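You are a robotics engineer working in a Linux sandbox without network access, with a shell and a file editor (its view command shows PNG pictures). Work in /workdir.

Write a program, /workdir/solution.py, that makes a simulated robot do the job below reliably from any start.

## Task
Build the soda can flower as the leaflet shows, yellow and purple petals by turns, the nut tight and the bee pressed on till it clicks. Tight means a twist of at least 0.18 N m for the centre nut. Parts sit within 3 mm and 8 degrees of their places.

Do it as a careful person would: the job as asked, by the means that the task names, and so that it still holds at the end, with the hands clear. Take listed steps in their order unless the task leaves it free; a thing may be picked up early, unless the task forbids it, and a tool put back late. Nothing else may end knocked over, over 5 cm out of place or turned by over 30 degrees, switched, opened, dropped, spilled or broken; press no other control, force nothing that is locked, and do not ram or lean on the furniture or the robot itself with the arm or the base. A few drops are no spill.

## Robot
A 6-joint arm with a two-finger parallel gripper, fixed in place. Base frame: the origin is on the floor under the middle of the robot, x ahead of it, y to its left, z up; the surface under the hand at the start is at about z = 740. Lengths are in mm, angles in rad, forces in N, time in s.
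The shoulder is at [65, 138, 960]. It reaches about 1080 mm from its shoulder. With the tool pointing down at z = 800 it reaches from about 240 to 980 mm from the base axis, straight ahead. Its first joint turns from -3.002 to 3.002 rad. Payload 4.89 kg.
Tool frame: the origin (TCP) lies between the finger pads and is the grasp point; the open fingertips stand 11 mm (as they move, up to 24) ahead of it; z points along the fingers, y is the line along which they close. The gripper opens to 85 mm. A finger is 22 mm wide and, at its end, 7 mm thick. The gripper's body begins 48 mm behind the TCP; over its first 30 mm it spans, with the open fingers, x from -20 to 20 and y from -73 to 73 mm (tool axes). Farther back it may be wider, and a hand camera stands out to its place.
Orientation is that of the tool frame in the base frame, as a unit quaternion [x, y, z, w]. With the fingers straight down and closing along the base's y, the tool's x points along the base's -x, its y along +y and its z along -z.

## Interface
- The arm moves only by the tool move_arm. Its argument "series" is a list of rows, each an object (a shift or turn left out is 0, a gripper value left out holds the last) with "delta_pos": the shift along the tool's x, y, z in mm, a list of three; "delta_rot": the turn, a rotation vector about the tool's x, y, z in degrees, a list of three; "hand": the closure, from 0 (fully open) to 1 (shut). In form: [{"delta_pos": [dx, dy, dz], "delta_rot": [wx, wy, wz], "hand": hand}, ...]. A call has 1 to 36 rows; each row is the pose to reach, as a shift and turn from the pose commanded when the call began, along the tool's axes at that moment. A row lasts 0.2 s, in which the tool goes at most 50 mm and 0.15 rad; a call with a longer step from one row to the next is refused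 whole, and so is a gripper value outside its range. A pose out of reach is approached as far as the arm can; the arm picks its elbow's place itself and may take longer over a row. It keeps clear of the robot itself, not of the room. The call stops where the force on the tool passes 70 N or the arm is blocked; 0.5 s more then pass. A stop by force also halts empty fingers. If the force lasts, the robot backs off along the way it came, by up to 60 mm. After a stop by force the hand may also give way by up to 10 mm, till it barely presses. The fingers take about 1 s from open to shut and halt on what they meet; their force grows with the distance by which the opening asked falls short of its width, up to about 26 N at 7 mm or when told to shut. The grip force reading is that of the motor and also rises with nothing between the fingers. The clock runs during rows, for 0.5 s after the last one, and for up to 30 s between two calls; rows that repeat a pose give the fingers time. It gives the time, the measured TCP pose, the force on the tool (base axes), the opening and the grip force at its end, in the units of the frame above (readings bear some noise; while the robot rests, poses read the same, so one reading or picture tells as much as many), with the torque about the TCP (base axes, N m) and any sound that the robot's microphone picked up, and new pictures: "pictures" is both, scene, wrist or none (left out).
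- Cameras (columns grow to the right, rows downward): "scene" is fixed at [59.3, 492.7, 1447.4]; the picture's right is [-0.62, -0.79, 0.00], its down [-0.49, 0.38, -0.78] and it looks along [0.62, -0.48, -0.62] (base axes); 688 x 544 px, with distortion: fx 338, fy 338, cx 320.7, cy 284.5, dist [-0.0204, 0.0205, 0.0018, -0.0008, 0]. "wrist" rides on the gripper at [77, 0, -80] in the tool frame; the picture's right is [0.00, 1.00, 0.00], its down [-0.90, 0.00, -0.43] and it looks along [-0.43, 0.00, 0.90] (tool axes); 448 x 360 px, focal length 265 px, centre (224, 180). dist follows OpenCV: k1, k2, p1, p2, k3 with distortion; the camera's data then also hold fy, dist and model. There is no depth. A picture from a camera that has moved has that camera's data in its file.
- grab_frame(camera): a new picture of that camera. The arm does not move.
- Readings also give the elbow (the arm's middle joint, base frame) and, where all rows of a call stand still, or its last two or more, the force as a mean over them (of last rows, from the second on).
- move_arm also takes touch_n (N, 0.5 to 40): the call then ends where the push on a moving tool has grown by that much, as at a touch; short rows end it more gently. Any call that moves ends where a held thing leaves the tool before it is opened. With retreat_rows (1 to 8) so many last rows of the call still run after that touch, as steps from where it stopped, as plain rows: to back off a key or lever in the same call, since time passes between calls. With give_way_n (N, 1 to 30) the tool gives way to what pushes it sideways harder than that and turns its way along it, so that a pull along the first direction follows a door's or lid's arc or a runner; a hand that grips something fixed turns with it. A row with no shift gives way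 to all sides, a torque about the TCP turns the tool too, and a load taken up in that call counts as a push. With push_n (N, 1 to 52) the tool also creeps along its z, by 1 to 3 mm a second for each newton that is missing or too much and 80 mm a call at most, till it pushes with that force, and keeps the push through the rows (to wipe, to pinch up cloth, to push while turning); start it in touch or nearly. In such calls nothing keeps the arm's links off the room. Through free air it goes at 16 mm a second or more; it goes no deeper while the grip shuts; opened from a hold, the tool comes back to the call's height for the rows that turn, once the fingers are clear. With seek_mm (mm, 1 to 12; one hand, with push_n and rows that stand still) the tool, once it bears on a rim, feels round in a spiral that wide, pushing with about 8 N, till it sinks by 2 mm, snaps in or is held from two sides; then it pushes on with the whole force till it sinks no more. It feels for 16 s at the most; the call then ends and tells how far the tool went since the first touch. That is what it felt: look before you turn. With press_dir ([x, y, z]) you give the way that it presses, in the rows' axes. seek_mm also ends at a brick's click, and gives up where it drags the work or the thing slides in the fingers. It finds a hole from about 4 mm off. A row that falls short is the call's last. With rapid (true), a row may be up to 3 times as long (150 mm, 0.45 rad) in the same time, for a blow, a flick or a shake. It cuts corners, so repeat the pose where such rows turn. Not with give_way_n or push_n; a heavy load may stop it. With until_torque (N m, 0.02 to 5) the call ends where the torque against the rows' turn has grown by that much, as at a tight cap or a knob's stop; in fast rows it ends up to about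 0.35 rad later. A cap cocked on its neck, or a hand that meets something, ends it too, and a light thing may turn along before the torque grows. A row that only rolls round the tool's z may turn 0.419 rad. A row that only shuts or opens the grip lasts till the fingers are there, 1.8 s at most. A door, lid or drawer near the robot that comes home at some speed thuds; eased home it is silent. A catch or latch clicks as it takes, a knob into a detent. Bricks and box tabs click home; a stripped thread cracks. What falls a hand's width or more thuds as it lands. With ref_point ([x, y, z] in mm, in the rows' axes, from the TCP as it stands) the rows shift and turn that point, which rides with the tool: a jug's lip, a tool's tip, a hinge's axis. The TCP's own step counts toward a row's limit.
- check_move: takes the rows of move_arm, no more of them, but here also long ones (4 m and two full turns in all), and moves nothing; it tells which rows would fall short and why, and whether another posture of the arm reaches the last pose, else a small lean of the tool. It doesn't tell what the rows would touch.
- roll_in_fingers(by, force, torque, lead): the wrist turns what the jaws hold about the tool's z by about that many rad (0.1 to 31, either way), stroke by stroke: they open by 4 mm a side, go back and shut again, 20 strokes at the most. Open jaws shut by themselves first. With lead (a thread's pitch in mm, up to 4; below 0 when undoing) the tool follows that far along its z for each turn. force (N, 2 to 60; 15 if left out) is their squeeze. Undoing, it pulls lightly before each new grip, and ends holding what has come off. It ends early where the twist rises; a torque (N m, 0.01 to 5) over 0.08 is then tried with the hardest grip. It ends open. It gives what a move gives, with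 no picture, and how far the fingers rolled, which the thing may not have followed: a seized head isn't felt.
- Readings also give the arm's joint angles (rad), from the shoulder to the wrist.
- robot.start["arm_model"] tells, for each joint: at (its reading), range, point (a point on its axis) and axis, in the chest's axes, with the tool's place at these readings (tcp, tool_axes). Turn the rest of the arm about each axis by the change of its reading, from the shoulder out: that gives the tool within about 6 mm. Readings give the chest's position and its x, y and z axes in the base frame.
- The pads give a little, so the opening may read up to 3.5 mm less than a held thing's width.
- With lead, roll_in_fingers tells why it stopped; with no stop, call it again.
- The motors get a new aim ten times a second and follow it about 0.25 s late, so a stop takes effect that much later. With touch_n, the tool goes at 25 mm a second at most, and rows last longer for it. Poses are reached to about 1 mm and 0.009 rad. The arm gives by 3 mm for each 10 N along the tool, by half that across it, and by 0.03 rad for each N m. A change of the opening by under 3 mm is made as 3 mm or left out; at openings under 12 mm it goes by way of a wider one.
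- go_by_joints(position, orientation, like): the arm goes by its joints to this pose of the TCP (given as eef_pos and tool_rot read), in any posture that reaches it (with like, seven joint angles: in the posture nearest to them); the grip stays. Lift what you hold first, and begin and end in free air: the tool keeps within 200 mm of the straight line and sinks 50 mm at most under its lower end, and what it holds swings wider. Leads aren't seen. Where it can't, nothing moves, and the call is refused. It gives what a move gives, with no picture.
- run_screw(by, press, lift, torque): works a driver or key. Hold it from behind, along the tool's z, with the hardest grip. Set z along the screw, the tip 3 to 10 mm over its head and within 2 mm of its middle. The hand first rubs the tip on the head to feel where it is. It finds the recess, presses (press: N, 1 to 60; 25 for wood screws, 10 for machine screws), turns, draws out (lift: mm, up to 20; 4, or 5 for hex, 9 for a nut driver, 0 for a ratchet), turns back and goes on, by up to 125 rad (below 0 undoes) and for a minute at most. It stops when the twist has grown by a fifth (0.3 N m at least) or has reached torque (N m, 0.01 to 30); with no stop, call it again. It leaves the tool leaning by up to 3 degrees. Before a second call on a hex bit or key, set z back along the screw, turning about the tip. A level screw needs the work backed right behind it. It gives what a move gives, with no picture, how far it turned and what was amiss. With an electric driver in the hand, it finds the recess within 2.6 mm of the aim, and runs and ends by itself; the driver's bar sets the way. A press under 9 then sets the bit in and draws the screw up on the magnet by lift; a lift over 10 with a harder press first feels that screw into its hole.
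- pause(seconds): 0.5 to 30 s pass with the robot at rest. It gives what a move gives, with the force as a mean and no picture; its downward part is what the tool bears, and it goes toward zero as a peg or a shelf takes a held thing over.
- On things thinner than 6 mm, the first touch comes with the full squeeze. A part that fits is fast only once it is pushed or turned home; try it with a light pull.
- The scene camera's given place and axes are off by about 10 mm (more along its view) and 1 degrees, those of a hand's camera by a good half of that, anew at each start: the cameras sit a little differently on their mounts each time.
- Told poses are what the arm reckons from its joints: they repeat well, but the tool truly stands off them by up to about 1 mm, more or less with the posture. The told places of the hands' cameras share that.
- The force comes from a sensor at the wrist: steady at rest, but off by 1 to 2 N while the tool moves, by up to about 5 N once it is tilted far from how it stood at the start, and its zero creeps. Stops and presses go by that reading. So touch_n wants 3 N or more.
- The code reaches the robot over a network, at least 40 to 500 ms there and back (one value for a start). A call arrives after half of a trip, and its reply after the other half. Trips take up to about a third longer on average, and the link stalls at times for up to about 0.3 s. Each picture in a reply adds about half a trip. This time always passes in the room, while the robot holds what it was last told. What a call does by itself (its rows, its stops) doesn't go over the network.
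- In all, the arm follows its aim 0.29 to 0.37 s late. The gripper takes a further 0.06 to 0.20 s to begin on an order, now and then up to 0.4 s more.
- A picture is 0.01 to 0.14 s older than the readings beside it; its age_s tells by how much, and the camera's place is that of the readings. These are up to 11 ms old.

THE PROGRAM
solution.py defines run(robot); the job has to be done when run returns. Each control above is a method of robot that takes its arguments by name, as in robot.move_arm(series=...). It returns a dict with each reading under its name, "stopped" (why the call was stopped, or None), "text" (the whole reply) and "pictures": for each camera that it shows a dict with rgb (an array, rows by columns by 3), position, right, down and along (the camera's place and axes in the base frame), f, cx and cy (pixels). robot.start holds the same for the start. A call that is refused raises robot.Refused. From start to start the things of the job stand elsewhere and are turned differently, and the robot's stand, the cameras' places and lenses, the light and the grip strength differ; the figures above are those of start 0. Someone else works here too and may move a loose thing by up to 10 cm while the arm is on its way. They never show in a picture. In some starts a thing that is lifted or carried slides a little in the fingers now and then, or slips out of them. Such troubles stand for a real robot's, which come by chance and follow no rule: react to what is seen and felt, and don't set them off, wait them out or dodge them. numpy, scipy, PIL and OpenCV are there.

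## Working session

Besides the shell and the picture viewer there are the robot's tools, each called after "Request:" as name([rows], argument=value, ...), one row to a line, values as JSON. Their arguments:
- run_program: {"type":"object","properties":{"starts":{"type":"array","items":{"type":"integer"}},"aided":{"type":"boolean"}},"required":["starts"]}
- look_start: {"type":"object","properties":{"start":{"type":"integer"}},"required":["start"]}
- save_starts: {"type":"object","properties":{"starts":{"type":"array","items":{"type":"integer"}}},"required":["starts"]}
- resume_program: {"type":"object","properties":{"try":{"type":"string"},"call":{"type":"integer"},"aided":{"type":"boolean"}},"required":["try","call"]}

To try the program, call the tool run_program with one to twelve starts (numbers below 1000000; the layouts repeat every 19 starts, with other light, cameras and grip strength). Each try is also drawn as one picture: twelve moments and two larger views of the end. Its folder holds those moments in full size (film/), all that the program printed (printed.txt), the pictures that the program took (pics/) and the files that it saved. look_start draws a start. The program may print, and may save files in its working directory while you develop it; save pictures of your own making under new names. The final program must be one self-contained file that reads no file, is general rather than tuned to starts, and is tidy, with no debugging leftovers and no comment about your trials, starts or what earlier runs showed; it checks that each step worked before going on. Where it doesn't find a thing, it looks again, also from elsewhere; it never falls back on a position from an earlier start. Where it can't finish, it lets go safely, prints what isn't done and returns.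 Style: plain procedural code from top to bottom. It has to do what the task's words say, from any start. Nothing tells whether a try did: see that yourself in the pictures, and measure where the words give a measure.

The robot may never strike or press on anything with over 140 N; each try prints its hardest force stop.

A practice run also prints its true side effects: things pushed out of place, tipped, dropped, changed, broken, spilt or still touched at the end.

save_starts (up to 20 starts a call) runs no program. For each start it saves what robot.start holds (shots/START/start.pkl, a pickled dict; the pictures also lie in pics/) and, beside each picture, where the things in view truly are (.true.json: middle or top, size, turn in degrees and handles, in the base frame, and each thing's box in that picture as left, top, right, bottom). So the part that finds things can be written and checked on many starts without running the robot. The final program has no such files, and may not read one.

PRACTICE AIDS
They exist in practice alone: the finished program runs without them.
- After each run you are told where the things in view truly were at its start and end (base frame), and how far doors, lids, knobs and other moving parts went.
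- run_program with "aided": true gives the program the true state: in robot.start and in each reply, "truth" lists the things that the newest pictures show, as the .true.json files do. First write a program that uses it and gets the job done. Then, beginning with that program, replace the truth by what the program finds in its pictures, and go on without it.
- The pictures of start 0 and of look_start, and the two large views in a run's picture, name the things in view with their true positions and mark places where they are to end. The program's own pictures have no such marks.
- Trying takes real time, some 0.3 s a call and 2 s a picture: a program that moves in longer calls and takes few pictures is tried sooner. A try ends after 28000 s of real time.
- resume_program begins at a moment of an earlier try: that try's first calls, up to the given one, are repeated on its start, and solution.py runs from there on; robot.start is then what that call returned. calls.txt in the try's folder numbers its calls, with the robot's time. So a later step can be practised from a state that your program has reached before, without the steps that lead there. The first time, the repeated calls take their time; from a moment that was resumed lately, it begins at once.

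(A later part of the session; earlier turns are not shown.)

```bash
cd /workdir && cat src/40_parts.py src/50_survey.py
```

```text
# ---------------------------------------------------------------- shapes of the parts
# A ring part's origin is the middle of its underside. A petal's origin is the foot of its
# knob, with z up the knob and x towards the blade.

TABLE_Z, STEM_TOP, HUB_THICK, SLOT_RADIUS, DOME_HOLE = 740.0, 934.0, 14.0, 44.0, 13.0
KNOB_RADIUS, KNOB_HEIGHT = 6.27, 16.45
TAB = np.array([4.77, 2.4, -11.7])
TAB_END = TAB * UP
SLOT = np.array([5.3, 2.75])

# Blades as stations along x, with the half width and the height of the edge there.
PETAL_BLADE = ([7, 14, 22, 30, 38, 46, 54, 60, 65, 68], [5.1, 7.7, 11.6, 14.5, 16.05, 15.7, 13.2, 9.5, 5.3, 2.2],
               [3.1, 5.85, 8.45, 11.05, 13.2, 14.9, 15.85, 16.3, 16.5, 16.5])
LEAF_BLADE = ([14, 22, 30, 38, 46, 54, 60, 65], [6.5, 9.9, 12.6, 14.0, 13.6, 10.7, 7.4, 3.3],
              [4.4, 6.7, 8.8, 10.8, 12.8, 13.3, 13.6, 13.4])
SEPAL_BLADE = [13, 18, 23, 28, 33], [5.3, 6.6, 7.2, 6.9, 5.1], [3.8, 4.7, 5.7, 6.5, 6.8]


def ring(radius, z, count=12, first=0.0):
    return radius * spoke(first + np.arange(count) * 360 / count) + z * UP


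def arms(radii, z, count):
    return np.vstack([ring(radius, z, count) for radius in radii])


def arc(radius, z, angles):
    return radius * spoke(angles) + z * UP, spoke(angles + 90)


def circle(radius, z, count=28):
    return arc(radius, z, np.arange(count) * 360 / count)


def flanks(radius, heights, eye):
    """The two sides of an upright cylinder as the eye sees them."""
    aside = np.degrees(np.arccos(min(1.0, radius / np.hypot(eye[0], eye[1]))))
    points = np.array([radius * spoke(heading(eye) + s * aside) + z * UP for s in (-1, 1) for z in heights])
    return points, np.tile(UP, (len(points), 1))


def joined(*curves):
    return np.vstack([c[0] for c in curves]), np.vstack([c[1] for c in curves])


def blade(xs, across, margin=0.0, form=PETAL_BLADE):
    """Points on a blade; across runs from -1 to 1."""
    stations, halves, heights = form
    return np.array([[x, a * (np.interp(x, stations, halves) + margin), np.interp(x, stations, heights)]
                     for x in xs for a in across])


def knob_outline(eye):
    far_top = arc(KNOB_RADIUS, KNOB_HEIGHT, heading(-eye) + np.linspace(-70, 70, 11))
    near_foot = arc(KNOB_RADIUS, 0.0, heading(eye) + np.linspace(-60, 60, 7))
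    return joined(far_top, near_foot, flanks(KNOB_RADIUS, np.linspace(3, 15, 7), eye))


def tab_outline(eye):
    """The edges that bound the tab as the eye sees it, as far as the knob leaves them in sight."""
    points, tangents = [], []
    for axis, along in enumerate(np.eye(3)[[1, 0]]):
        for side in (-1, 1):
            face, facing = side * TAB * np.eye(3)[axis], side * eye[axis] > TAB[axis]
            if facing != (eye[2] < TAB[2]):
                points += [face + TAB_END + s * along * TAB for s in np.linspace(-0.55, 0.55, 7)]
                tangents += [along] * 7
            for end in (-1, 1):
                if facing and end * eye @ along < TAB @ along:
                    points += [face + end * along * TAB + z * UP for z in np.linspace(-10.5, -5, 6)]
                    tangents += [UP] * 6
    points, tangents = np.reshape(points, (-1, 3)), np.reshape(tangents, (-1, 3))
    passing = points - (eye - points) * points[:, 2:] / np.maximum(eye[2] - points[:, 2:], 1e-6)
    seen = np.hypot(passing[:, 0], passing[:, 1]) > KNOB_RADIUS + 0.8
    return points[seen], tangents[seen]


def blade_edges(xs, form=PETAL_BLADE):
    behind, points, ahead = (blade(xs + step, (-1, 1), 0.0, form) for step in (-2, 0, 2))
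    return points, unit(ahead - behind)


def collar_outline(form, count, height):
    """The top of a collar and the edges of the blades round it."""
    points, tangents = blade_edges(np.arange(form[0][0], form[0][-1], 4.0), form)
    blades = [(points @ attitude(yaw).T, tangents @ attitude(yaw).T) for yaw in np.arange(count) * 360 / count]
    return joined(*blades, circle(9, height), circle(4.4, height - 1, 16))


def petal_outline(eye):
    return joined(blade_edges(np.linspace(10, 64, 19)), knob_outline(eye))


def held_petal_outline(eye):
    """What shows of a petal between the fingers: the tab, the knob's rims and the blade."""
    far_top = arc(KNOB_RADIUS, KNOB_HEIGHT, heading(-eye) + np.linspace(-60, 60, 9))
    near_foot = arc(KNOB_RADIUS, 0.0, heading(eye) + np.linspace(-50, 50, 7))
    return joined(tab_outline(eye), far_top, near_foot, blade_edges(np.linspace(28, 66, 11)))


def slot_outline(index):
    out, along = spoke(36 * index), spoke(36 * index + 90)
    points = [(SLOT_RADIUS + r) * out + s * SLOT[1] * along for r in (-3, -1, 1, 3) for s in (-1, 1)]
    points += [(SLOT_RADIUS + r * SLOT[0]) * out + s * along for r in (-1, 1) for s in (-0.8, 0.8)]
    return np.array(points) + (HUB_THICK - 0.9) * UP, np.array([out] * 8 + [along] * 4)


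def hub_outline(eye, free=range(10)):
    points, tangents = circle(54.65, HUB_THICK, 20)
    return joined((points - 4 * tangents, tangents), (points + 4 * tangents, tangents), *map(slot_outline, free))


def slot_window(index, eye):
    """The edges of the patch in which the eye sees through a slot."""
    middle, axes = SLOT_RADIUS * spoke(36 * index), attitude(36 * index)
    eye = (eye - middle) @ axes
    sides = [(x, s * SLOT[1], 0) for x in np.arange(-4.5, 4.6, 0.5) for s in (-1, 1)]
    ends = [(s * SLOT[0], y, 0) for y in (-1.5, -0.5, 0.5, 1.5) for s in (-1, 1)]
    along = np.array([(1.0, 0, 0)] * len(sides) + [(0, 1.0, 0)] * len(ends))
    edges = []
    for z, other in ((HUB_THICK - 1, 0), (0, HUB_THICK - 1)):
        rim = np.array(sides + ends) + z * UP
        passing = rim + (eye - rim) * (other - z) / (eye[2] - z)
        seen = (abs(passing[:, :2]) < SLOT - 0.8 * along[:, :2]).all(1)
        edges.append((rim[seen] @ axes.T + middle, along[seen] @ axes.T))
    return joined(*edges)


def raised_hub_outline(eye, free):
    """The hub against what lies below it: its rim and the windows of its free slots."""
    points, tangents = circle(54.65, HUB_THICK, 20)
    return joined(*[(points + s * tangents, tangents) for s in (-6.5, -4, 4, 6.5)], *[slot_window(index, eye) for index in free])


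def wing_points(grow, count):
    a = np.radians(np.arange(count) * 360 / count)
    return np.vstack([np.column_stack([-1.0 + grow * 7.0 * np.cos(a), side * (12.2 + grow * 10.8 * np.sin(a)),
                                       27.4 + 0 * a]) for side in (-1, 1)])


def bee_outline(eye):
    points = wing_points(1.0, 20)
    tangents = np.vstack([np.roll(wing, 1, 0) - np.roll(wing, -1, 0) for wing in np.split(points, 2)])
    return points, unit(tangents)


def tube_outline(eye):
    """A spacer seen from any side: its flanks, the end that faces the eye and the rim of the other end."""
    near, far = (16.0, 0.0) if eye[2] > 8 else (0.0, 16.0)
    return joined(flanks(8.5, np.linspace(2, 14, 6), eye), circle(4.4, near, 12), arc(8.5, near, heading(-eye) + np.linspace(-70, 70, 9)),
                  arc(8.5, far, heading(eye) + np.linspace(-70, 70, 9)))


def stand_outline(eye):
    return joined(circle(66.0, 54.0, 48), circle(57.0, 53.0, 32))


def stem_outline(eye):
    top = STEM_TOP - TABLE_Z
    return joined(flanks(4.0, top - np.arange(2, 11, 2), eye), arc(4.0, top - 0.8, heading(-eye) + np.linspace(-80, 80, 13)))


KNOB_MARKS = np.vstack([ring(3.5, z, 4) for z in (4, 9, 14)])
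ANY_BUT = {name: " ".join(other for other in PALETTE if other != name) for name in PALETTE}


def slot_match(hub, views):
    """How well the views show a slot's mouth or a knob at each of the hub's ten places."""
    mouth = np.array([(x, y, -0.5) for x in (-3, 0, 3) for y in (-1.5, 1.5)])
    seats = SLOT_RADIUS * spoke(36 * np.arange(10)) + HUB_THICK * UP
    poses = hub[0] + seats @ hub[1].T, np.array([hub[1] @ attitude(36 * index) for index in range(10)])
    return np.maximum(colour_match([(mouth, ANY_BUT["wood"] + " dark")], *poses, views),
                      colour_match([(KNOB_MARKS, "brown black")], *poses, views)).mean()


def petal_marks(colour):
    return [(KNOB_MARKS, "brown black"),
            (blade((14, 20, 27, 34, 41, 48, 54), (-0.7, -0.25, 0.25, 0.7)), colour + " white"),
            (blade((16, 24, 32, 40, 48, 56, 63), (-1, 1), 3.5), ANY_BUT[colour].replace("white", ""))]


def shape(**facts):
    """What is known of a kind of part.

    marks: groups of points with the colours that they show. outline: its edges, for an eye.
    sure: the least score that counts as a match.
    seeds: colours, height and area of the patch that gives it away; middle: that patch's middle.
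    rests: pitch, roll and height of the middle as it may lie; play: how far it may be off that.
    period: the turn after which it looks the same. bulk: spheres (x, y, z, radius) that cover it.
    width, opening, tips: how it is gripped. downs: penalty, pitch and roll for setting it down.
    """
    usual = dict(sure=0.55, middle=0 * UP, rests=[(0, 0, 0)], play=0.0, downs=[(0, 0, 0)], hull=np.zeros((1, 3)))
    return SimpleNamespace(**{**usual, **facts})


SHAPES = {
    "spacer": shape(
        marks=[(ring(7, 16), "wood yellow"), (ring(1.2, 15, 4), "dark"), (ring(19, 8), "table")],
        outline=lambda eye: joined(circle(8.5, 16), circle(4.4, 15, 16)), seeds=[("wood yellow", 9, 120, 700)],
        period=0, width=16.5, opening=34, tips=5, bulk=[(0, 0, 8, 11)]),
    "leaves": shape(
        marks=[(np.array([(s * x, y, 7) for s in (-1, 1) for x in (30, 40, 50) for y in (-6, 0, 6)]), "green white"),
               (ring(1.2, 11, 4), "dark"),
               (np.array([(x, s * y, 7) for s in (-1, 1) for x, y in ((-45, 21), (-18, 16), (0, 19), (18, 16), (45, 21))]), "table")],
        outline=lambda eye: collar_outline(LEAF_BLADE, 2, 12), seeds=[("green white", 8, 1500, 4200)],
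        period=180, width=17.9, opening=34, tips=4, bulk=[(x, 0, 6, 14) for x in range(-56, 57, 16)]),
    "calyx": shape(
        marks=[(arms((17, 23, 29), 9, 5), "green white"), (ring(1.2, 15, 4), "dark"),
               (np.vstack([ring(30, 9, 5, 36), ring(48, 9, 10)]), "table")],
        outline=lambda eye: collar_outline(SEPAL_BLADE, 5, 16), seeds=[("green white", 9, 1500, 4800)],
        period=72, width=17.7, opening=30, tips=9, bulk=[(*point, 13) for point in arms((10, 28), 6, 5)]),
    "hub": shape(
        marks=[(np.vstack([ring(28, 14), ring(46, 14, 10, 18)]), "wood yellow white"),
               (arms((42, 44, 46), 13.5, 10), "dark"), (ring(66, 7, 16), ANY_BUT["wood"])],
        outline=hub_outline, seeds=[("wood white", 12, 7500, 13000)],
        period=36, width=26, opening=42, tips=16, bulk=[(*point, 7) for point in arms((24, 37, 48), 7, 20)] + [(0, 0, 13, 14)]),
    "dome": shape(
        marks=[(arms((9, 17), 14, 8), "white grey"), (ring(1.2, 13.6, 4), "dark"), (ring(35, 8, 16), "table")],
        outline=lambda eye: joined(circle(4.4, 13.6), circle(21.5, 16)), seeds=[("white grey", 12, 1100, 3200)],
        period=0, width=52, opening=68, tips=3, bulk=[(*point, 13) for point in ring(15, 8, 6)]),
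    "nut": shape(
        marks=[(ring(10, 14), "brown"), (ring(1.2, 13.5, 4), "dark"), (ring(23, 8, 16), "table")],
        outline=lambda eye: joined(circle(13.7, 14, 36), circle(4.2, 14, 16)), seeds=[("brown black", 9, 450, 1300)],
        period=0, width=27.5, opening=44, tips=3.5, bulk=[(0, 0, 7, 15)]),
    "bee": shape(
        marks=[(wing_points(0.55, 8), "white grey"), (ring(1.8, 21, 5) + [11.6, 0, 0], "dark"),
               (ring(1.8, 21, 5) + [-9.5, 0, 0], "yellow wood"), (ring(34, 20, 16), "table")],
        outline=bee_outline, seeds=[("white yellow", 26, 120, 1300)],
        period=360, width=47.6, opening=66, tips=12, bulk=[(0, y, 22, 12) for y in (-13, 0, 13)] + [(0, 0, 8, 10)]),
    "stand": shape(
        marks=[(ring(62, 54, 24), "clay brown"), (arms((25, 45), 52, 8), "grey")],
        outline=stand_outline, seeds=[("clay", 50, 11000, 20000)], period=0,
        bulk=[(*point, 14) for z in (14, 40) for point in arms((25, 52), z, 20)] + [(0, 0, z, 5) for z in range(60, 191, 10)]),
}
PETAL = dict(period=360, width=12.7, bulk=[(0, 0, 9, 8), (0, 0, -6, 6)] + [(*point, 6) for point in blade(range(16, 68, 10), (-0.6, 0.6))],
             hull=np.vstack([blade(PETAL_BLADE[0], (-1, 1)), ring(KNOB_RADIUS, 0), ring(KNOB_RADIUS, KNOB_HEIGHT),
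                             [TAB * (x, y, 1) for x in (-1, 1) for y in (-1, 1)]]))
for colour in ("yellow", "purple"):
    SHAPES[colour] = shape(
        **PETAL, marks=petal_marks(colour), outline=petal_outline, seeds=[(colour, 22, 250, 2200)], middle=np.array([38, 0, 12]),
        rests=[(3, 0, 31), (4, 0, 22), (22, 0, 10), (42, 0, -2)], play=1.0, opening=18.5, tips=8.5, downs=[(0, 22, 0)])

# Tumbled parts are gripped from a side that is to come up. turns: that side, and how far along it
# the fingers begin. leans: how the tool may lean to it. tips: height of the fingers' lowest corner.
SHAPES["petal on its side"] = shape(
    **PETAL, outline=lambda eye: joined(petal_outline(eye), tab_outline(eye)),
    marks=[(KNOB_MARKS, "brown black"), (np.array([(x, 0, z) for x in (-2.5, 2.5) for z in (-9, -6, -3)]), "wood"),
           (np.array([(-13, 0, -10), (-13, 0, -4), (-13, 0, 13), (-13, 0, 19), (13, 0, 19), (0, 0, 26)]), "table"),
           (np.array([(x, 0, z) for x in (-9, 9) for z in (-10, -6)] + [(0, 0, -17)]), ANY_BUT["wood"]),
           (blade((22, 32, 42, 52), (-0.6, 0, 0.6)), "yellow purple white dark")],
    seeds=[("wood", 8, 40, 330), ("brown", 8, 80, 400)], middle=2 * UP, rests=[(-13.6, roll, 6.3) for roll in (-90, 90)], play=0.3,
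    sure=0.35, opening=19, turns=[(UP, 9.5)], leans=(5, 2, 8), tips=-5.2,
    downs=[(3 * abs(roll), 20 - abs(roll) / 2, roll) for roll in (-13, -9, -5, 5, 9, 13)] + [(200, -13.6, roll) for roll in (-90, 90)])
SHAPES["overturned petal"] = shape(
    **{**PETAL, "width": 9.6}, outline=lambda eye: joined(blade_edges(np.linspace(14, 64, 18)), tab_outline(eye)),
    marks=[(blade((16, 24, 32, 40, 48, 56), (-0.6, 0, 0.6)), "white grey wood"), (ring(1.5, -9, 4), "wood white"),
           (ring(5.5, 9, 8), "brown black wood"), (blade((20, 30, 40, 50, 60, 72), (-1, 1), 4.5), "table")],
    seeds=[("white grey", 5, 700, 2200)], middle=np.array([38, 0, 12]), rests=[(0, 180, 4.5)], play=0.3,
    opening=17, turns=[(spoke(90), -5), (spoke(-90), -5)], leans=(20, 12, 28), tips=-2,
    downs=[(abs(roll) - 90, -13.6, roll) for roll in (-115, -105, -95, 95, 105, 115)])
SHAPES["spacer on its side"] = shape(
    marks=[(np.vstack([ring(5, z, 4, 45) for z in (2.5, 13.5)]), "wood yellow"), (ring(0.8, 0, 3), "dark wood"),
           (np.array([(x, 0, z) for x in (-15, 15) for z in (-5, 8, 21)] + [(0, 0, -9), (0, 0, 25)]), "table")],
    outline=tube_outline, seeds=[("wood yellow", 9, 120, 700)], middle=8 * UP, rests=[(0, 90, 8.5)], period=180,
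    sure=0.62, width=16.5, opening=30, turns=[(UP, 0.5), (-UP, -15.5)], leans=(30, 22, 38), tips=-6.7, bulk=[(0, 0, 8, 11)],
    downs=[(0, 0, 0), (0, 0, 180), (200, 0, 90)], hull=np.vstack([ring(8.5, 0), ring(8.5, 16)]))


# ---------------------------------------------------------------- finding the parts

CELL = 6.0
GRID = np.stack(np.meshgrid(np.arange(180, 1230, CELL), np.arange(-860, 600, CELL), [TABLE_Z], indexing="ij"), -1)[:, :, 0]
NEEDED = {"stand": 1, "hub": 1, "spacer": 3, "leaves": 2, "calyx": 1, "dome": 1, "nut": 1, "bee": 1, "yellow": 5, "purple": 5}
PETALS = ("yellow", "purple")
TUMBLED = {"petal on its side": PETALS, "overturned petal": PETALS, "spacer on its side": ("spacer",)}


def cell_of(point):
    index = np.round((np.asarray(point)[:2] - GRID[0, 0, :2]) / CELL).astype(int)
    return tuple(np.clip(index, 0, np.array(GRID.shape[:2]) - 1))


def morph(mask, operation, radius):
    return cv2.morphologyEx(mask.astype(np.uint8), operation, disc(round(radius / CELL))) > 0


def map_table(views):
    """Maps where the table is, where it is bare, and where wood, paper or something big stands on it."""
    labels = np.array([labels_at(view, GRID) for view in views])
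    seen = np.maximum((labels != HIDDEN).sum(0), 1)
    bare = morph(among(labels, "table").sum(0) > 0.2 * seen, cv2.MORPH_OPEN, 6)
    _, patches, stats, _ = cv2.connectedComponentsWithStats(bare.astype(np.uint8))
    bare = patches == 1 + stats[1:, cv2.CC_STAT_AREA].argmax()
    corners = cv2.boxPoints(cv2.minAreaRect(cv2.findNonZero(bare.astype(np.uint8))))
    top = cv2.fillConvexPoly(np.zeros(bare.shape, np.uint8), np.round(corners).astype(np.int32), 1) > 0
    covered = top & ~morph(bare, cv2.MORPH_OPEN, 12)
    big = morph(morph(covered, cv2.MORPH_OPEN, 80), cv2.MORPH_DILATE, 36) & covered
    wood = sum(among(labels_at(view, GRID + 19 * UP), "wood") for view in views) > 0.55 * seen
    state.table = SimpleNamespace(top=top, bare=bare, big=big, wood=wood, white=among(labels, "white grey").sum(0) > 0.5 * seen)


def views_of(point, views, count):
    """The nearest views that show the point and what is round it."""
    showing = [view for view in views if np.mean(labels_at(view, point + ring(25, 0, 6)) != HIDDEN) > 0.8]
    return sorted(showing, key=lambda view: np.linalg.norm(view.eye - point))[:count]


def seeds_for(kind, views):
    """Places on the table where patches of the part's colours lie."""
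    near_table = morph(state.table.bare, cv2.MORPH_DILATE, 72) & ~state.table.big
    seeds = []
    for names, height, least, most in SHAPES[kind].seeds:
        points = np.array([point for view in views for point in blobs(view, names, TABLE_Z + height, least, most)
                           if near_table[cell_of(point)] and angle_between(view.eye - point, UP) < 50])
        while len(points):
            near = np.linalg.norm(points[:, None] - points, axis=2) < 8 + np.sqrt(least) / 6
            group = near[near.sum(1).argmax()]
            seeds.append(points[group].mean(0))
            points = points[~group]
    return seeds


def middle_of(kind, pose):
    return pose[0] + pose[1] @ SHAPES[kind].middle


def spread_of(kind, shift, twist):
    """How far a loose part may be off a guess: three shifts and three turns."""
    shape = SHAPES[kind]
    return [shift, shift, 0.2 + 0.7 * shift * shape.play, twist * shape.play, twist * shape.play, twist if shape.period else 0]


def search_part(kind, seed, views):
    """The best match for a part near the seed, from the colours alone."""
    shape = SHAPES[kind]
    turns = [(attitude(yaw, pitch, roll), z) for pitch, roll, z in shape.rests
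             for yaw in np.arange(0, shape.period or 1, 3 if kind == "hub" else 12)]
    guesses = [(level(seed, TABLE_Z + z) + shift - R @ shape.middle, R)
               for R, z in turns for shift in [0 * UP, *ring(4.5, 0, 6), *ring(9, 0, 10)]]
    return search_pose(shape.marks, guesses, views, spread_of(kind, 2.8, 5))


def measure_part(kind, pose, views):
    """Fits a loose part to the views; gives how sure the fit is, and the pose."""
    shape = SHAPES[kind]
    share, pose = fit_pose(shape.outline, pose, views, spread_of(kind, 4, 5.5), reaches=(3, 2, 1.5))
    return pose_match(shape.marks, pose, views) ** 2 * (0.5 + 0.5 * share), pose


def find_parts(kind, views, least, count=4):
    """All parts of a kind that the views show, the surest first; each is fitted to so many views."""
    found = []
    for seed in seeds_for(kind, views):
        near = views_of(seed, views, count)
        score, pose = search_part(kind, seed, near) if near else (0, None)
        if score ** 2 > least:
            score, pose = measure_part(kind, pose, near)
            found.append(SimpleNamespace(kind=kind, score=score, pose=pose))
    parts = []
    for part in sorted(found, key=lambda part: -part.score):
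        if part.score > least and all(apart(middle_of(kind, part.pose), middle_of(kind, other.pose)) > 18 for other in parts):
            parts.append(part)
    return parts


# ---------------------------------------------------------------- calibration

def calibrate(views, hub):
    """Finds how the camera really sits on the hand from the hub's slots; gives the views that showed them, and the misfit."""
    def hub_pose(x):
        return hub.pose[0] + [x[6], x[7], 0.0], turn([0, 0, x[8]]) @ hub.pose[1]

    points, tangents = hub_outline(UP)
    sightings = []
    for view in views:
        place_camera(view, state.mount)
        seeds = [hub.pose[0]] + [seed for seed in blobs(view, "wood white", TABLE_Z + 12, 6500, 15000) if apart(seed, hub.pose[0]) < 40]
        score, pose = max((search_part("hub", seed, [view]) for seed in seeds), key=lambda fit: fit[0])
        share, (p, R) = fit_pose(hub_outline, pose, [view], [5, 5, 15, 1, 1, 3], reaches=(4, 2.5, 2, 1.5))
        if score > 0.5 and share > 0.6:
            R = R @ turn([0, 0, -36 * round(heading(hub.pose[1].T @ R[:, 0]) / 36)])
            pixels, normals, weight = edges_near(view, points @ R.T + p, tangents @ R.T, 1.5)
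            sightings.append((view, pixels, normals, weight * (labels_at(view, points @ R.T + p) != HIDDEN)))

    def misfit(x):
        p, R = hub_pose(x)
        errors = [x[:6] / [8, 8, 12, 0.7, 0.7, 0.7]]
        for view, pixels, normals, weight in sightings:
            place_camera(view, x[:6])
            errors.append(((project(view, points @ R.T + p) - pixels) * normals).sum(1) * weight)
        return np.concatenate(errors)

    result = least_squares(misfit, np.r_[state.mount, 0, 0, 0], loss="soft_l1", f_scale=0.5)
    state.mount, hub.pose = result.x[:6], hub_pose(result.x)
    return [sighting[0] for sighting in sightings], np.median(abs(result.fun))
```

```bash
cd /workdir && cat src/60_plan.py src/80_run.py
```

```text
# ---------------------------------------------------------------- keeping clear

ROOMY = 10.0


def spheres_of(kind, pose):
    bulk = np.array(SHAPES[kind].bulk, float)
    return np.column_stack([bulk[:, :3] @ pose[1].T + pose[0], bulk[:, 3]])


def footprint(spheres, margin):
    mask = np.zeros(GRID.shape[:2], np.uint8)
    for sphere in spheres:
        cv2.circle(mask, [int(index) for index in cell_of(sphere)[::-1]], round((sphere[3] + margin) / CELL), 1, -1)
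    return mask > 0


def scenery(without=None, built=None):
    """Spheres round the stand, what is built on it and the loose parts."""
    things = [("stand", (state.stand, np.eye(3)))]
    things += [(kind, shifted(pose, state.stand)) for kind, pose in (state.built.values() if built is None else built)]
    things += [(part.kind, part.pose) for part in state.loose if part is not without]
    return np.vstack([spheres_of(kind, pose) for kind, pose in things])


def map_obstacles():
    """Fills racks, leaning leaflets, the wall and all unknown things with points."""
    table = state.table
    solid = table.top & ~table.bare
    rack = morph(solid & table.wood & ~table.big, cv2.MORPH_OPEN, 6)
    for part in state.loose:
        rack &= part.kind in PETALS or ~footprint(spheres_of(part.kind, part.pose), 8 if part.kind in TUMBLED else 14)
    other = solid & ~footprint(scenery(), 14) & ~morph(rack, cv2.MORPH_DILATE, 18)
    near_clutter = morph(table.big & table.wood, cv2.MORPH_DILATE, 150) & ~morph(table.big, cv2.MORPH_DILATE, 18)
    slim = morph(other & near_clutter & morph(table.top, cv2.MORPH_ERODE, 48), cv2.MORPH_OPEN, 6)
    other = morph(other, cv2.MORPH_OPEN, 12) | morph(slim, cv2.MORPH_DILATE, 18)
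    paper = other & table.big & (cv2.blur(table.white.astype(np.float32), (9, 9)) > 0.25)
    height = np.where(other, 910.0, np.where(rack, 758.0, 0.0))
    depth = np.zeros(paper.shape[1])
    for row in range(len(paper)):
        depth = (depth + CELL) * other[row]
        height[row] = np.where(paper[row], np.minimum(TABLE_Z + 1.8 * depth, 1020), height[row])
    wall = np.nonzero(table.bare.any(1))[0].max() + 2
    height[wall:wall + 1] = 1400
    tops = np.column_stack([GRID[height > 0][:, :2], height[height > 0]])
    rim = height - cv2.erode(height, np.ones((3, 3), np.uint8)) > 15
    sides = [GRID[rim & (height > z)] + (z - TABLE_Z) * UP for z in range(750, 1400, 10)]
    state.obstacles = cKDTree(np.vstack([tops, *sides, [(0, 0, 0)]]))


def hand_spheres(gap):
    """Spheres round the hand in the tool frame; the first twelve are the fingertips."""
    half, tip = gap / 2, fingertip(gap)
    spheres = [(x, s * (half + 3.5), tip - z, 3.5) for s in (-1, 1) for x in (-7.5, 0, 7.5) for z in (3.5, 11)]
    for s in (-1, 1):
        spheres += [(x, s * (half + 7), tip - 22, 7) for x in (-5, 5)]
        spheres += [(0, s * (half + 12), tip - 38, 13), (0, s * max(half + 16, 38), -38, 18),
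                    (0, s * (40 + 0.15 * gap), -62, 22), (0, s * 18, -68, 22)]
    return np.array(spheres + [(0, 0, z, 42) for z in (-112, -145, -180, -212)] + [(82, 0, -92, 27), (52, 0, -104, 20)])


def clearance(pose, gap, spheres, load=None):
    """Room in mm round hand, wrist and load at a tool pose; below zero where it collides or is out of reach."""
    p, R = pose
    _, last, spare, links = arm_posture(p, R)
    if spare < 0 or abs(last) > 172:
        return -1000.0
    body = hand_spheres(gap) if load is None else np.vstack([hand_spheres(gap), load])
    centres = np.vstack([p + body[:, :3] @ R.T, links])
    room = np.minimum(state.obstacles.query(centres, distance_upper_bound=120)[0], centres[:, 2] - TABLE_Z)
    room = np.minimum(room, (cdist(centres, spheres[:, :3]) - spheres[:, 3]).min(1)) - np.r_[body[:, 3], [60] * len(links)]
    room[:12] = np.where(room[:12] < 2, 4 * room[:12] + 4, room[:12] + 10)
    return room.min()


def within_reach(pose, z, pull=0.0):
    """The pose lifted to the height z and drawn towards the robot until the arm reaches it."""
    inward = -unit(level(pose[0] - state.shoulder, 0))
    p = level(pose[0], max(z, pose[0][2])) + pull * inward
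    for _ in range(25):
        if -np.inf < arm_posture(p, pose[1])[2] < 12:
            p = p + 12 * inward
    return p, pose[1]


def travel(goal, gap=None, look=False):
    """Goes to a tool pose by the first way that has room; tells whether the arm got there."""
    start, spheres = state.aim, scenery()
    width = max(finger_gap(), gap or 0)
    load = spheres_of(state.load.kind, state.load.held) if state.load else None
    wanted = min(18, clearance(start, width, spheres, load) - 1, clearance(goal, width, spheres, load) - 1)
    ways = [[]] + [[within_reach(start, z, pull), within_reach(goal, z, pull)]
                   for pull in (0, 60, 160) for z in (max(start[0][2], goal[0][2], 880), 1010, 1070)]
    best_room, best_poses = -np.inf, None
    for way in ways:
        corners = [start] + [via for via in way if min(np.linalg.norm(via[0] - end[0]) for end in (start, goal)) > 3] + [goal]
        legs = list(zip(corners, corners[1:]))
        room = min(clearance(pose, width, spheres, load) for leg in legs for pose in poses_between(*leg, step=18))
        if room > best_room:
            best_room, best_poses = room, [pose for leg in legs for pose in poses_between(*leg) + [leg[1]]]
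        if room >= wanted:
            break
    return best_room > min(wanted, 0) - 3 and run_poses(best_poses, gap=gap, look=look)


def roomiest(options, room_of):
    """Of (penalty, choice) pairs the choice with the least penalty, counting lack of room as one too."""
    best_cost, best = np.inf, None
    for penalty, choice in sorted(options, key=lambda option: option[0]):
        if penalty >= best_cost:
            break
        room = room_of(choice)
        if room > 0 and penalty + 3 * max(0.0, ROOMY - room) < best_cost:
            best_cost, best = penalty + 3 * max(0.0, ROOMY - room), choice
    return best, best_cost


def viewpoint(target, towards_eye, distance, gap=85):
    """A free tool pose whose camera looks at the target from about this direction."""
    options = []
    for yaw in range(-180, 180, 20):
        for pitch in (-30, -18, -6, 6, 18):
            R = downward(yaw, pitch)
            back = -R @ CAMERA_AXES[:, 2]
            for extra in (0, 50, 110):
                penalty = angle_between(back, towards_eye) + 0.15 * extra + 0.04 * swing(R, state.aim[1])
                options.append((penalty, (target + (distance + extra) * back - R @ CAMERA_AT, R)))
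    spheres = scenery()
    return roomiest(options, lambda pose: clearance(pose, gap, spheres) - 10)[0]


# ---------------------------------------------------------------- the flower's plan

STACK = [("spacer", 52), ("leaves", 68), ("spacer", 80), ("leaves", 96), ("spacer", 108), ("calyx", 124), ("hub", 140)]
SEATS = {"dome": 153.5, "nut": 167.5, "bee": 184.0}


def slot_pose(index, hub):
    return compose(hub, (SLOT_RADIUS * spoke(36 * index) + HUB_THICK * UP, attitude(36 * index)))


def whole_flower():
    """All parts up to the petals at their places, relative to the stand."""
    stack = [(kind, (z * UP, attitude(state.axis))) for kind, z in STACK]
    return stack + [(PETALS[index % 2], slot_pose(index, stack[-1][1])) for index in range(10)]


def hub_pose():
    return shifted(state.built["hub"][1], state.stand)


def places_for(kind):
    """The poses on the flower that the part may take now, each with its name."""
    if kind in PETALS:
        return [(index, slot_pose(index, hub_pose())) for index in range(PETALS.index(kind), 10, 2) if index not in state.built]
    yaw = heading(hub_pose()[1][:, 0]) if "hub" in state.built else state.axis
    period = 72 if kind == "bee" else SHAPES[kind].period or 12
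    return [(kind, (level(state.stand, STEM_TOP + 5), attitude(yaw + offset))) for offset in range(0, 360, period)]


def grips_for(part, to_place):
    """Tool poses in the part's frame by which it can be taken, each with a penalty.

    Between its neighbours on the hub a petal has room only with the fingers in line with its blade.
    """
    shape = SHAPES[part.kind]
    tip = fingertip(shape.width)
    if part.kind in PETALS:
        yaws = [(side + offset, abs(offset) / 2) for side in (90, 270) for offset in (0, -12, 12)]
        yaws = yaws if to_place else [(yaw, 0) for yaw in range(0, 360, 15)]
    elif part.kind == "leaves":
        yaws = [(side + offset, abs(offset) / 3) for side in (0, 180) for offset in (0, -15, 15, -30, 30)]
    elif part.kind == "bee":
        yaws = [(0, 0), (180, 0)]
    else:
        yaws = [(yaw, 0) for yaw in range(0, 360, 12)]
    grips = []
    for pitch in (0, -10, 10, -20, 20):
        point = (shape.tips + max(0.0, 11 * np.sin(np.radians(abs(pitch))) - 1)) * UP
        for yaw, penalty in yaws:
            R = downward(yaw, pitch)
            grips.append((penalty + abs(pitch) * (1.0 if part.kind in PETALS else 2.5), (point - tip * R[:, 2], R)))
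    return grips


def turning_grips(part):
    """Like grips_for, for a tumbled part; the camera has to be on the side that comes up."""
    shape, grips = SHAPES[part.kind], []
    for back, edge in shape.turns:
        up = unit(part.pose[1][2] - (part.pose[1][2] @ back) * back)
        for rank, lean in enumerate(np.radians(shape.leans)):
            z, wide = -np.cos(lean) * up - np.sin(lean) * back, np.cos(lean) * back - np.sin(lean) * up
            point = edge * back + (shape.tips + 22 * np.sin(lean)) * up + 11 * wide
            grips += [(3 * rank + 40 * (1 - s), (point - fingertip(shape.width) * z, np.column_stack([s * wide, np.cross(z, s * wide), z])))
                      for s in (-1, 1)]
    return grips


def failures_near(pose, distance):
    return sum(np.linalg.norm(pose[0] - tried[0]) < distance and swing(pose[1], tried[1]) < 25 for tried in state.failed)


def grip_room(part, grip, spheres):
    tool = compose(part.pose, grip)
    return min(clearance(backed(tool, distance), SHAPES[part.kind].opening, spheres) for distance in (0, 15, 35, 60))


def place_room(kind, tool, spheres):
    gap = SHAPES[kind].opening if kind in (*PETALS, *TUMBLED) else SHAPES[kind].width
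    return min(clearance(shifted(tool, height * UP), gap, spheres) for height in (1, 30))


def choose_grip(part, places=None, built=None):
    """The best grip that has room on the table and, if places are given, at one of them; and its cost."""
    spheres = scenery(part, built)

    def room_of(grip):
        room = grip_room(part, grip, spheres)
        if room > 0 and places and not any(place_room(part.kind, compose(pose, grip), spheres) > 0 for _, pose in places):
            return -1.0
        return room

    def awkwardness(grip):
        tool = compose(part.pose, grip)
        return abs(arm_posture(*tool)[1]) / 60 + 15 * failures_near(tool, 15)

    grips = turning_grips(part) if part.kind in TUMBLED else grips_for(part, bool(places))
    return roomiest([(penalty + awkwardness(grip), grip) for penalty, grip in grips], room_of)


def free_spots():
    """Bare places on the table, each with a penalty for being far off, cramped or near the flower."""
    bare = state.table.bare & ~footprint(scenery(), 0)
    room = cv2.distanceTransform(np.pad(bare, 1).astype(np.uint8), cv2.DIST_L2, 5)[1:-1, 1:-1] * CELL
    excess = (np.maximum(0, 105 - room) + np.maximum(0, 290 - np.linalg.norm(GRID - state.stand, axis=2))
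              + np.maximum(0, abs(np.hypot(GRID[..., 0], GRID[..., 1]) - 600) - 200))
    cost = np.where(room > 45, np.linalg.norm(GRID - state.aim[0], axis=2) / 25 + excess / 2, np.inf)[::7, ::7].ravel()
    return [(cost[index], GRID[::7, ::7].reshape(-1, 3)[index]) for index in np.argsort(cost)[:50] if cost[index] < np.inf]


def resting_place(part):
    """The best pose in which to set the held part on the table, such that it is easy to take again."""
    shape, spots, spheres, options = SHAPES[part.kind], free_spots(), scenery(), []
    tips = np.array([(x, s * (shape.opening / 2 + 7), fingertip(shape.width)) for x in (-11, 11) for s in (-1, 1)])
    hull = np.vstack([shape.hull, (tips - part.held[0]) @ part.held[1]])
    for penalty, pitch, roll in shape.downs:
        for yaw in range(0, 360, 20):
            R = attitude(yaw, pitch, roll)
            facing = heading(R[:, 0] if abs(R[2, 2]) > 0.7 else -R[:, 2])
            foot = level(-R @ (shape.hull.mean(0)), 1 - (hull @ R[2]).min())
            if (R @ part.held[1].T)[2, 2] < -0.1:
                options += [(penalty + cost + abs(wrap(facing - heading(spot))) / 20, (spot + foot, R)) for cost, spot in spots]
    return roomiest(options, lambda pose: -1 if failures_near(pose, 120) else place_room(part.kind, compose(pose, inverse(part.held)), spheres))[0]


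# ---------------------------------------------------------------- the job

def next_step():
    """The name and kind of the first part that the leaflet still asks for."""
    steps = [("hub" if kind == "hub" else kind + str(seat), kind) for kind, seat in STACK]
    steps += [(index, colour) for first, colour in enumerate(PETALS) for index in range(first, 10, 2)]
    steps += [(kind, kind) for kind in SEATS]
    return next((step for step in steps if step[0] not in state.built), None)


def clear_the_way():
    """Moves one part that the finished flower would overhang; tells whether there was one."""
    for part in state.loose:
        if part.kind in (*PETALS, *SEATS) and apart(part.pose[0], state.stand) < 230 and not getattr(part, "moved", False):
            if choose_grip(part, None, whole_flower())[1] > choose_grip(part)[1] + 14:
                pick_up(part)
                put_down()
                part.moved = True
                return True
    return False


def do_step(name, kind):
    parts = [part for part in state.loose if part.kind == kind]
    if not parts:
        raise Setback("no " + kind + " is in sight")
    places = places_for(kind)
    part = min(parts, key=lambda part: min(choose_grip(part, places)[1], 200) + 0.01 * apart(part.pose[0], state.stand))
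    if choose_grip(part, places)[0] is None:
        pick_up(part)
        put_down()
    pick_up(part, places)
    if kind in PETALS:
        set_petal(part)
    elif kind == "nut":
        screw_nut(part)
    elif kind == "bee":
        press_bee(part)
    else:
        stack_ring(part, name, SEATS["dome"] if kind == "dome" else STACK[len(state.built)][1])
    if kind in ("hub", *PETALS):
        find_flower()


def recover():
    """Sets down what is still in the hand and looks at everything afresh."""
    if state.load and finger_gap() > 8:
        rise()
        put_down()
    state.load = None
    if state.axis is None:
        get_bearings()
    else:
        views = look_round()
        take_stock(views)
        complete_stock(views)
    find_flower()


def build():
    surveys, lost = 0, True
    while next_step():
        try:
            if lost:
                surveys += 1
                recover()
            tumbled = [part for part in state.loose if part.kind in TUMBLED and choose_grip(part)[0]]
            lost = bool(tumbled)
            if tumbled and surveys < 20:
                pick_up(tumbled[0])
                put_down()
            elif state.built or not clear_the_way():
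                do_step(*next_step())
        except Setback as setback:
            print("Setback:", setback)
            lost, state.setbacks = True, state.setbacks + [(len(state.built), str(setback))]
            if surveys > 24 or state.setbacks.count(state.setbacks[-1]) > 3:
                raise Stuck(setback)


def run(robot):
    state.robot, state.shoulder = robot, np.array(robot.start["chest position"]) + [60, 0, 0]
    state.mount, state.tint, state.axis, state.stand, state.obstacles = np.zeros(6), None, None, 0 * UP, cKDTree([0 * UP])
    state.built, state.loose, state.load, state.failed, state.setbacks = {}, [], None, [], []
    take_reply(robot.start)
    try:
        build()
        print("The flower is built.")
    except Stuck as trouble:
        print("Not done from the", next_step()[1], "on:", trouble)
    try:
        if state.load and finger_gap() > 8:
            rise()
            put_down()
        rise()
    except (Stuck, Setback) as trouble:
        print("The hand is not free:", trouble)
```

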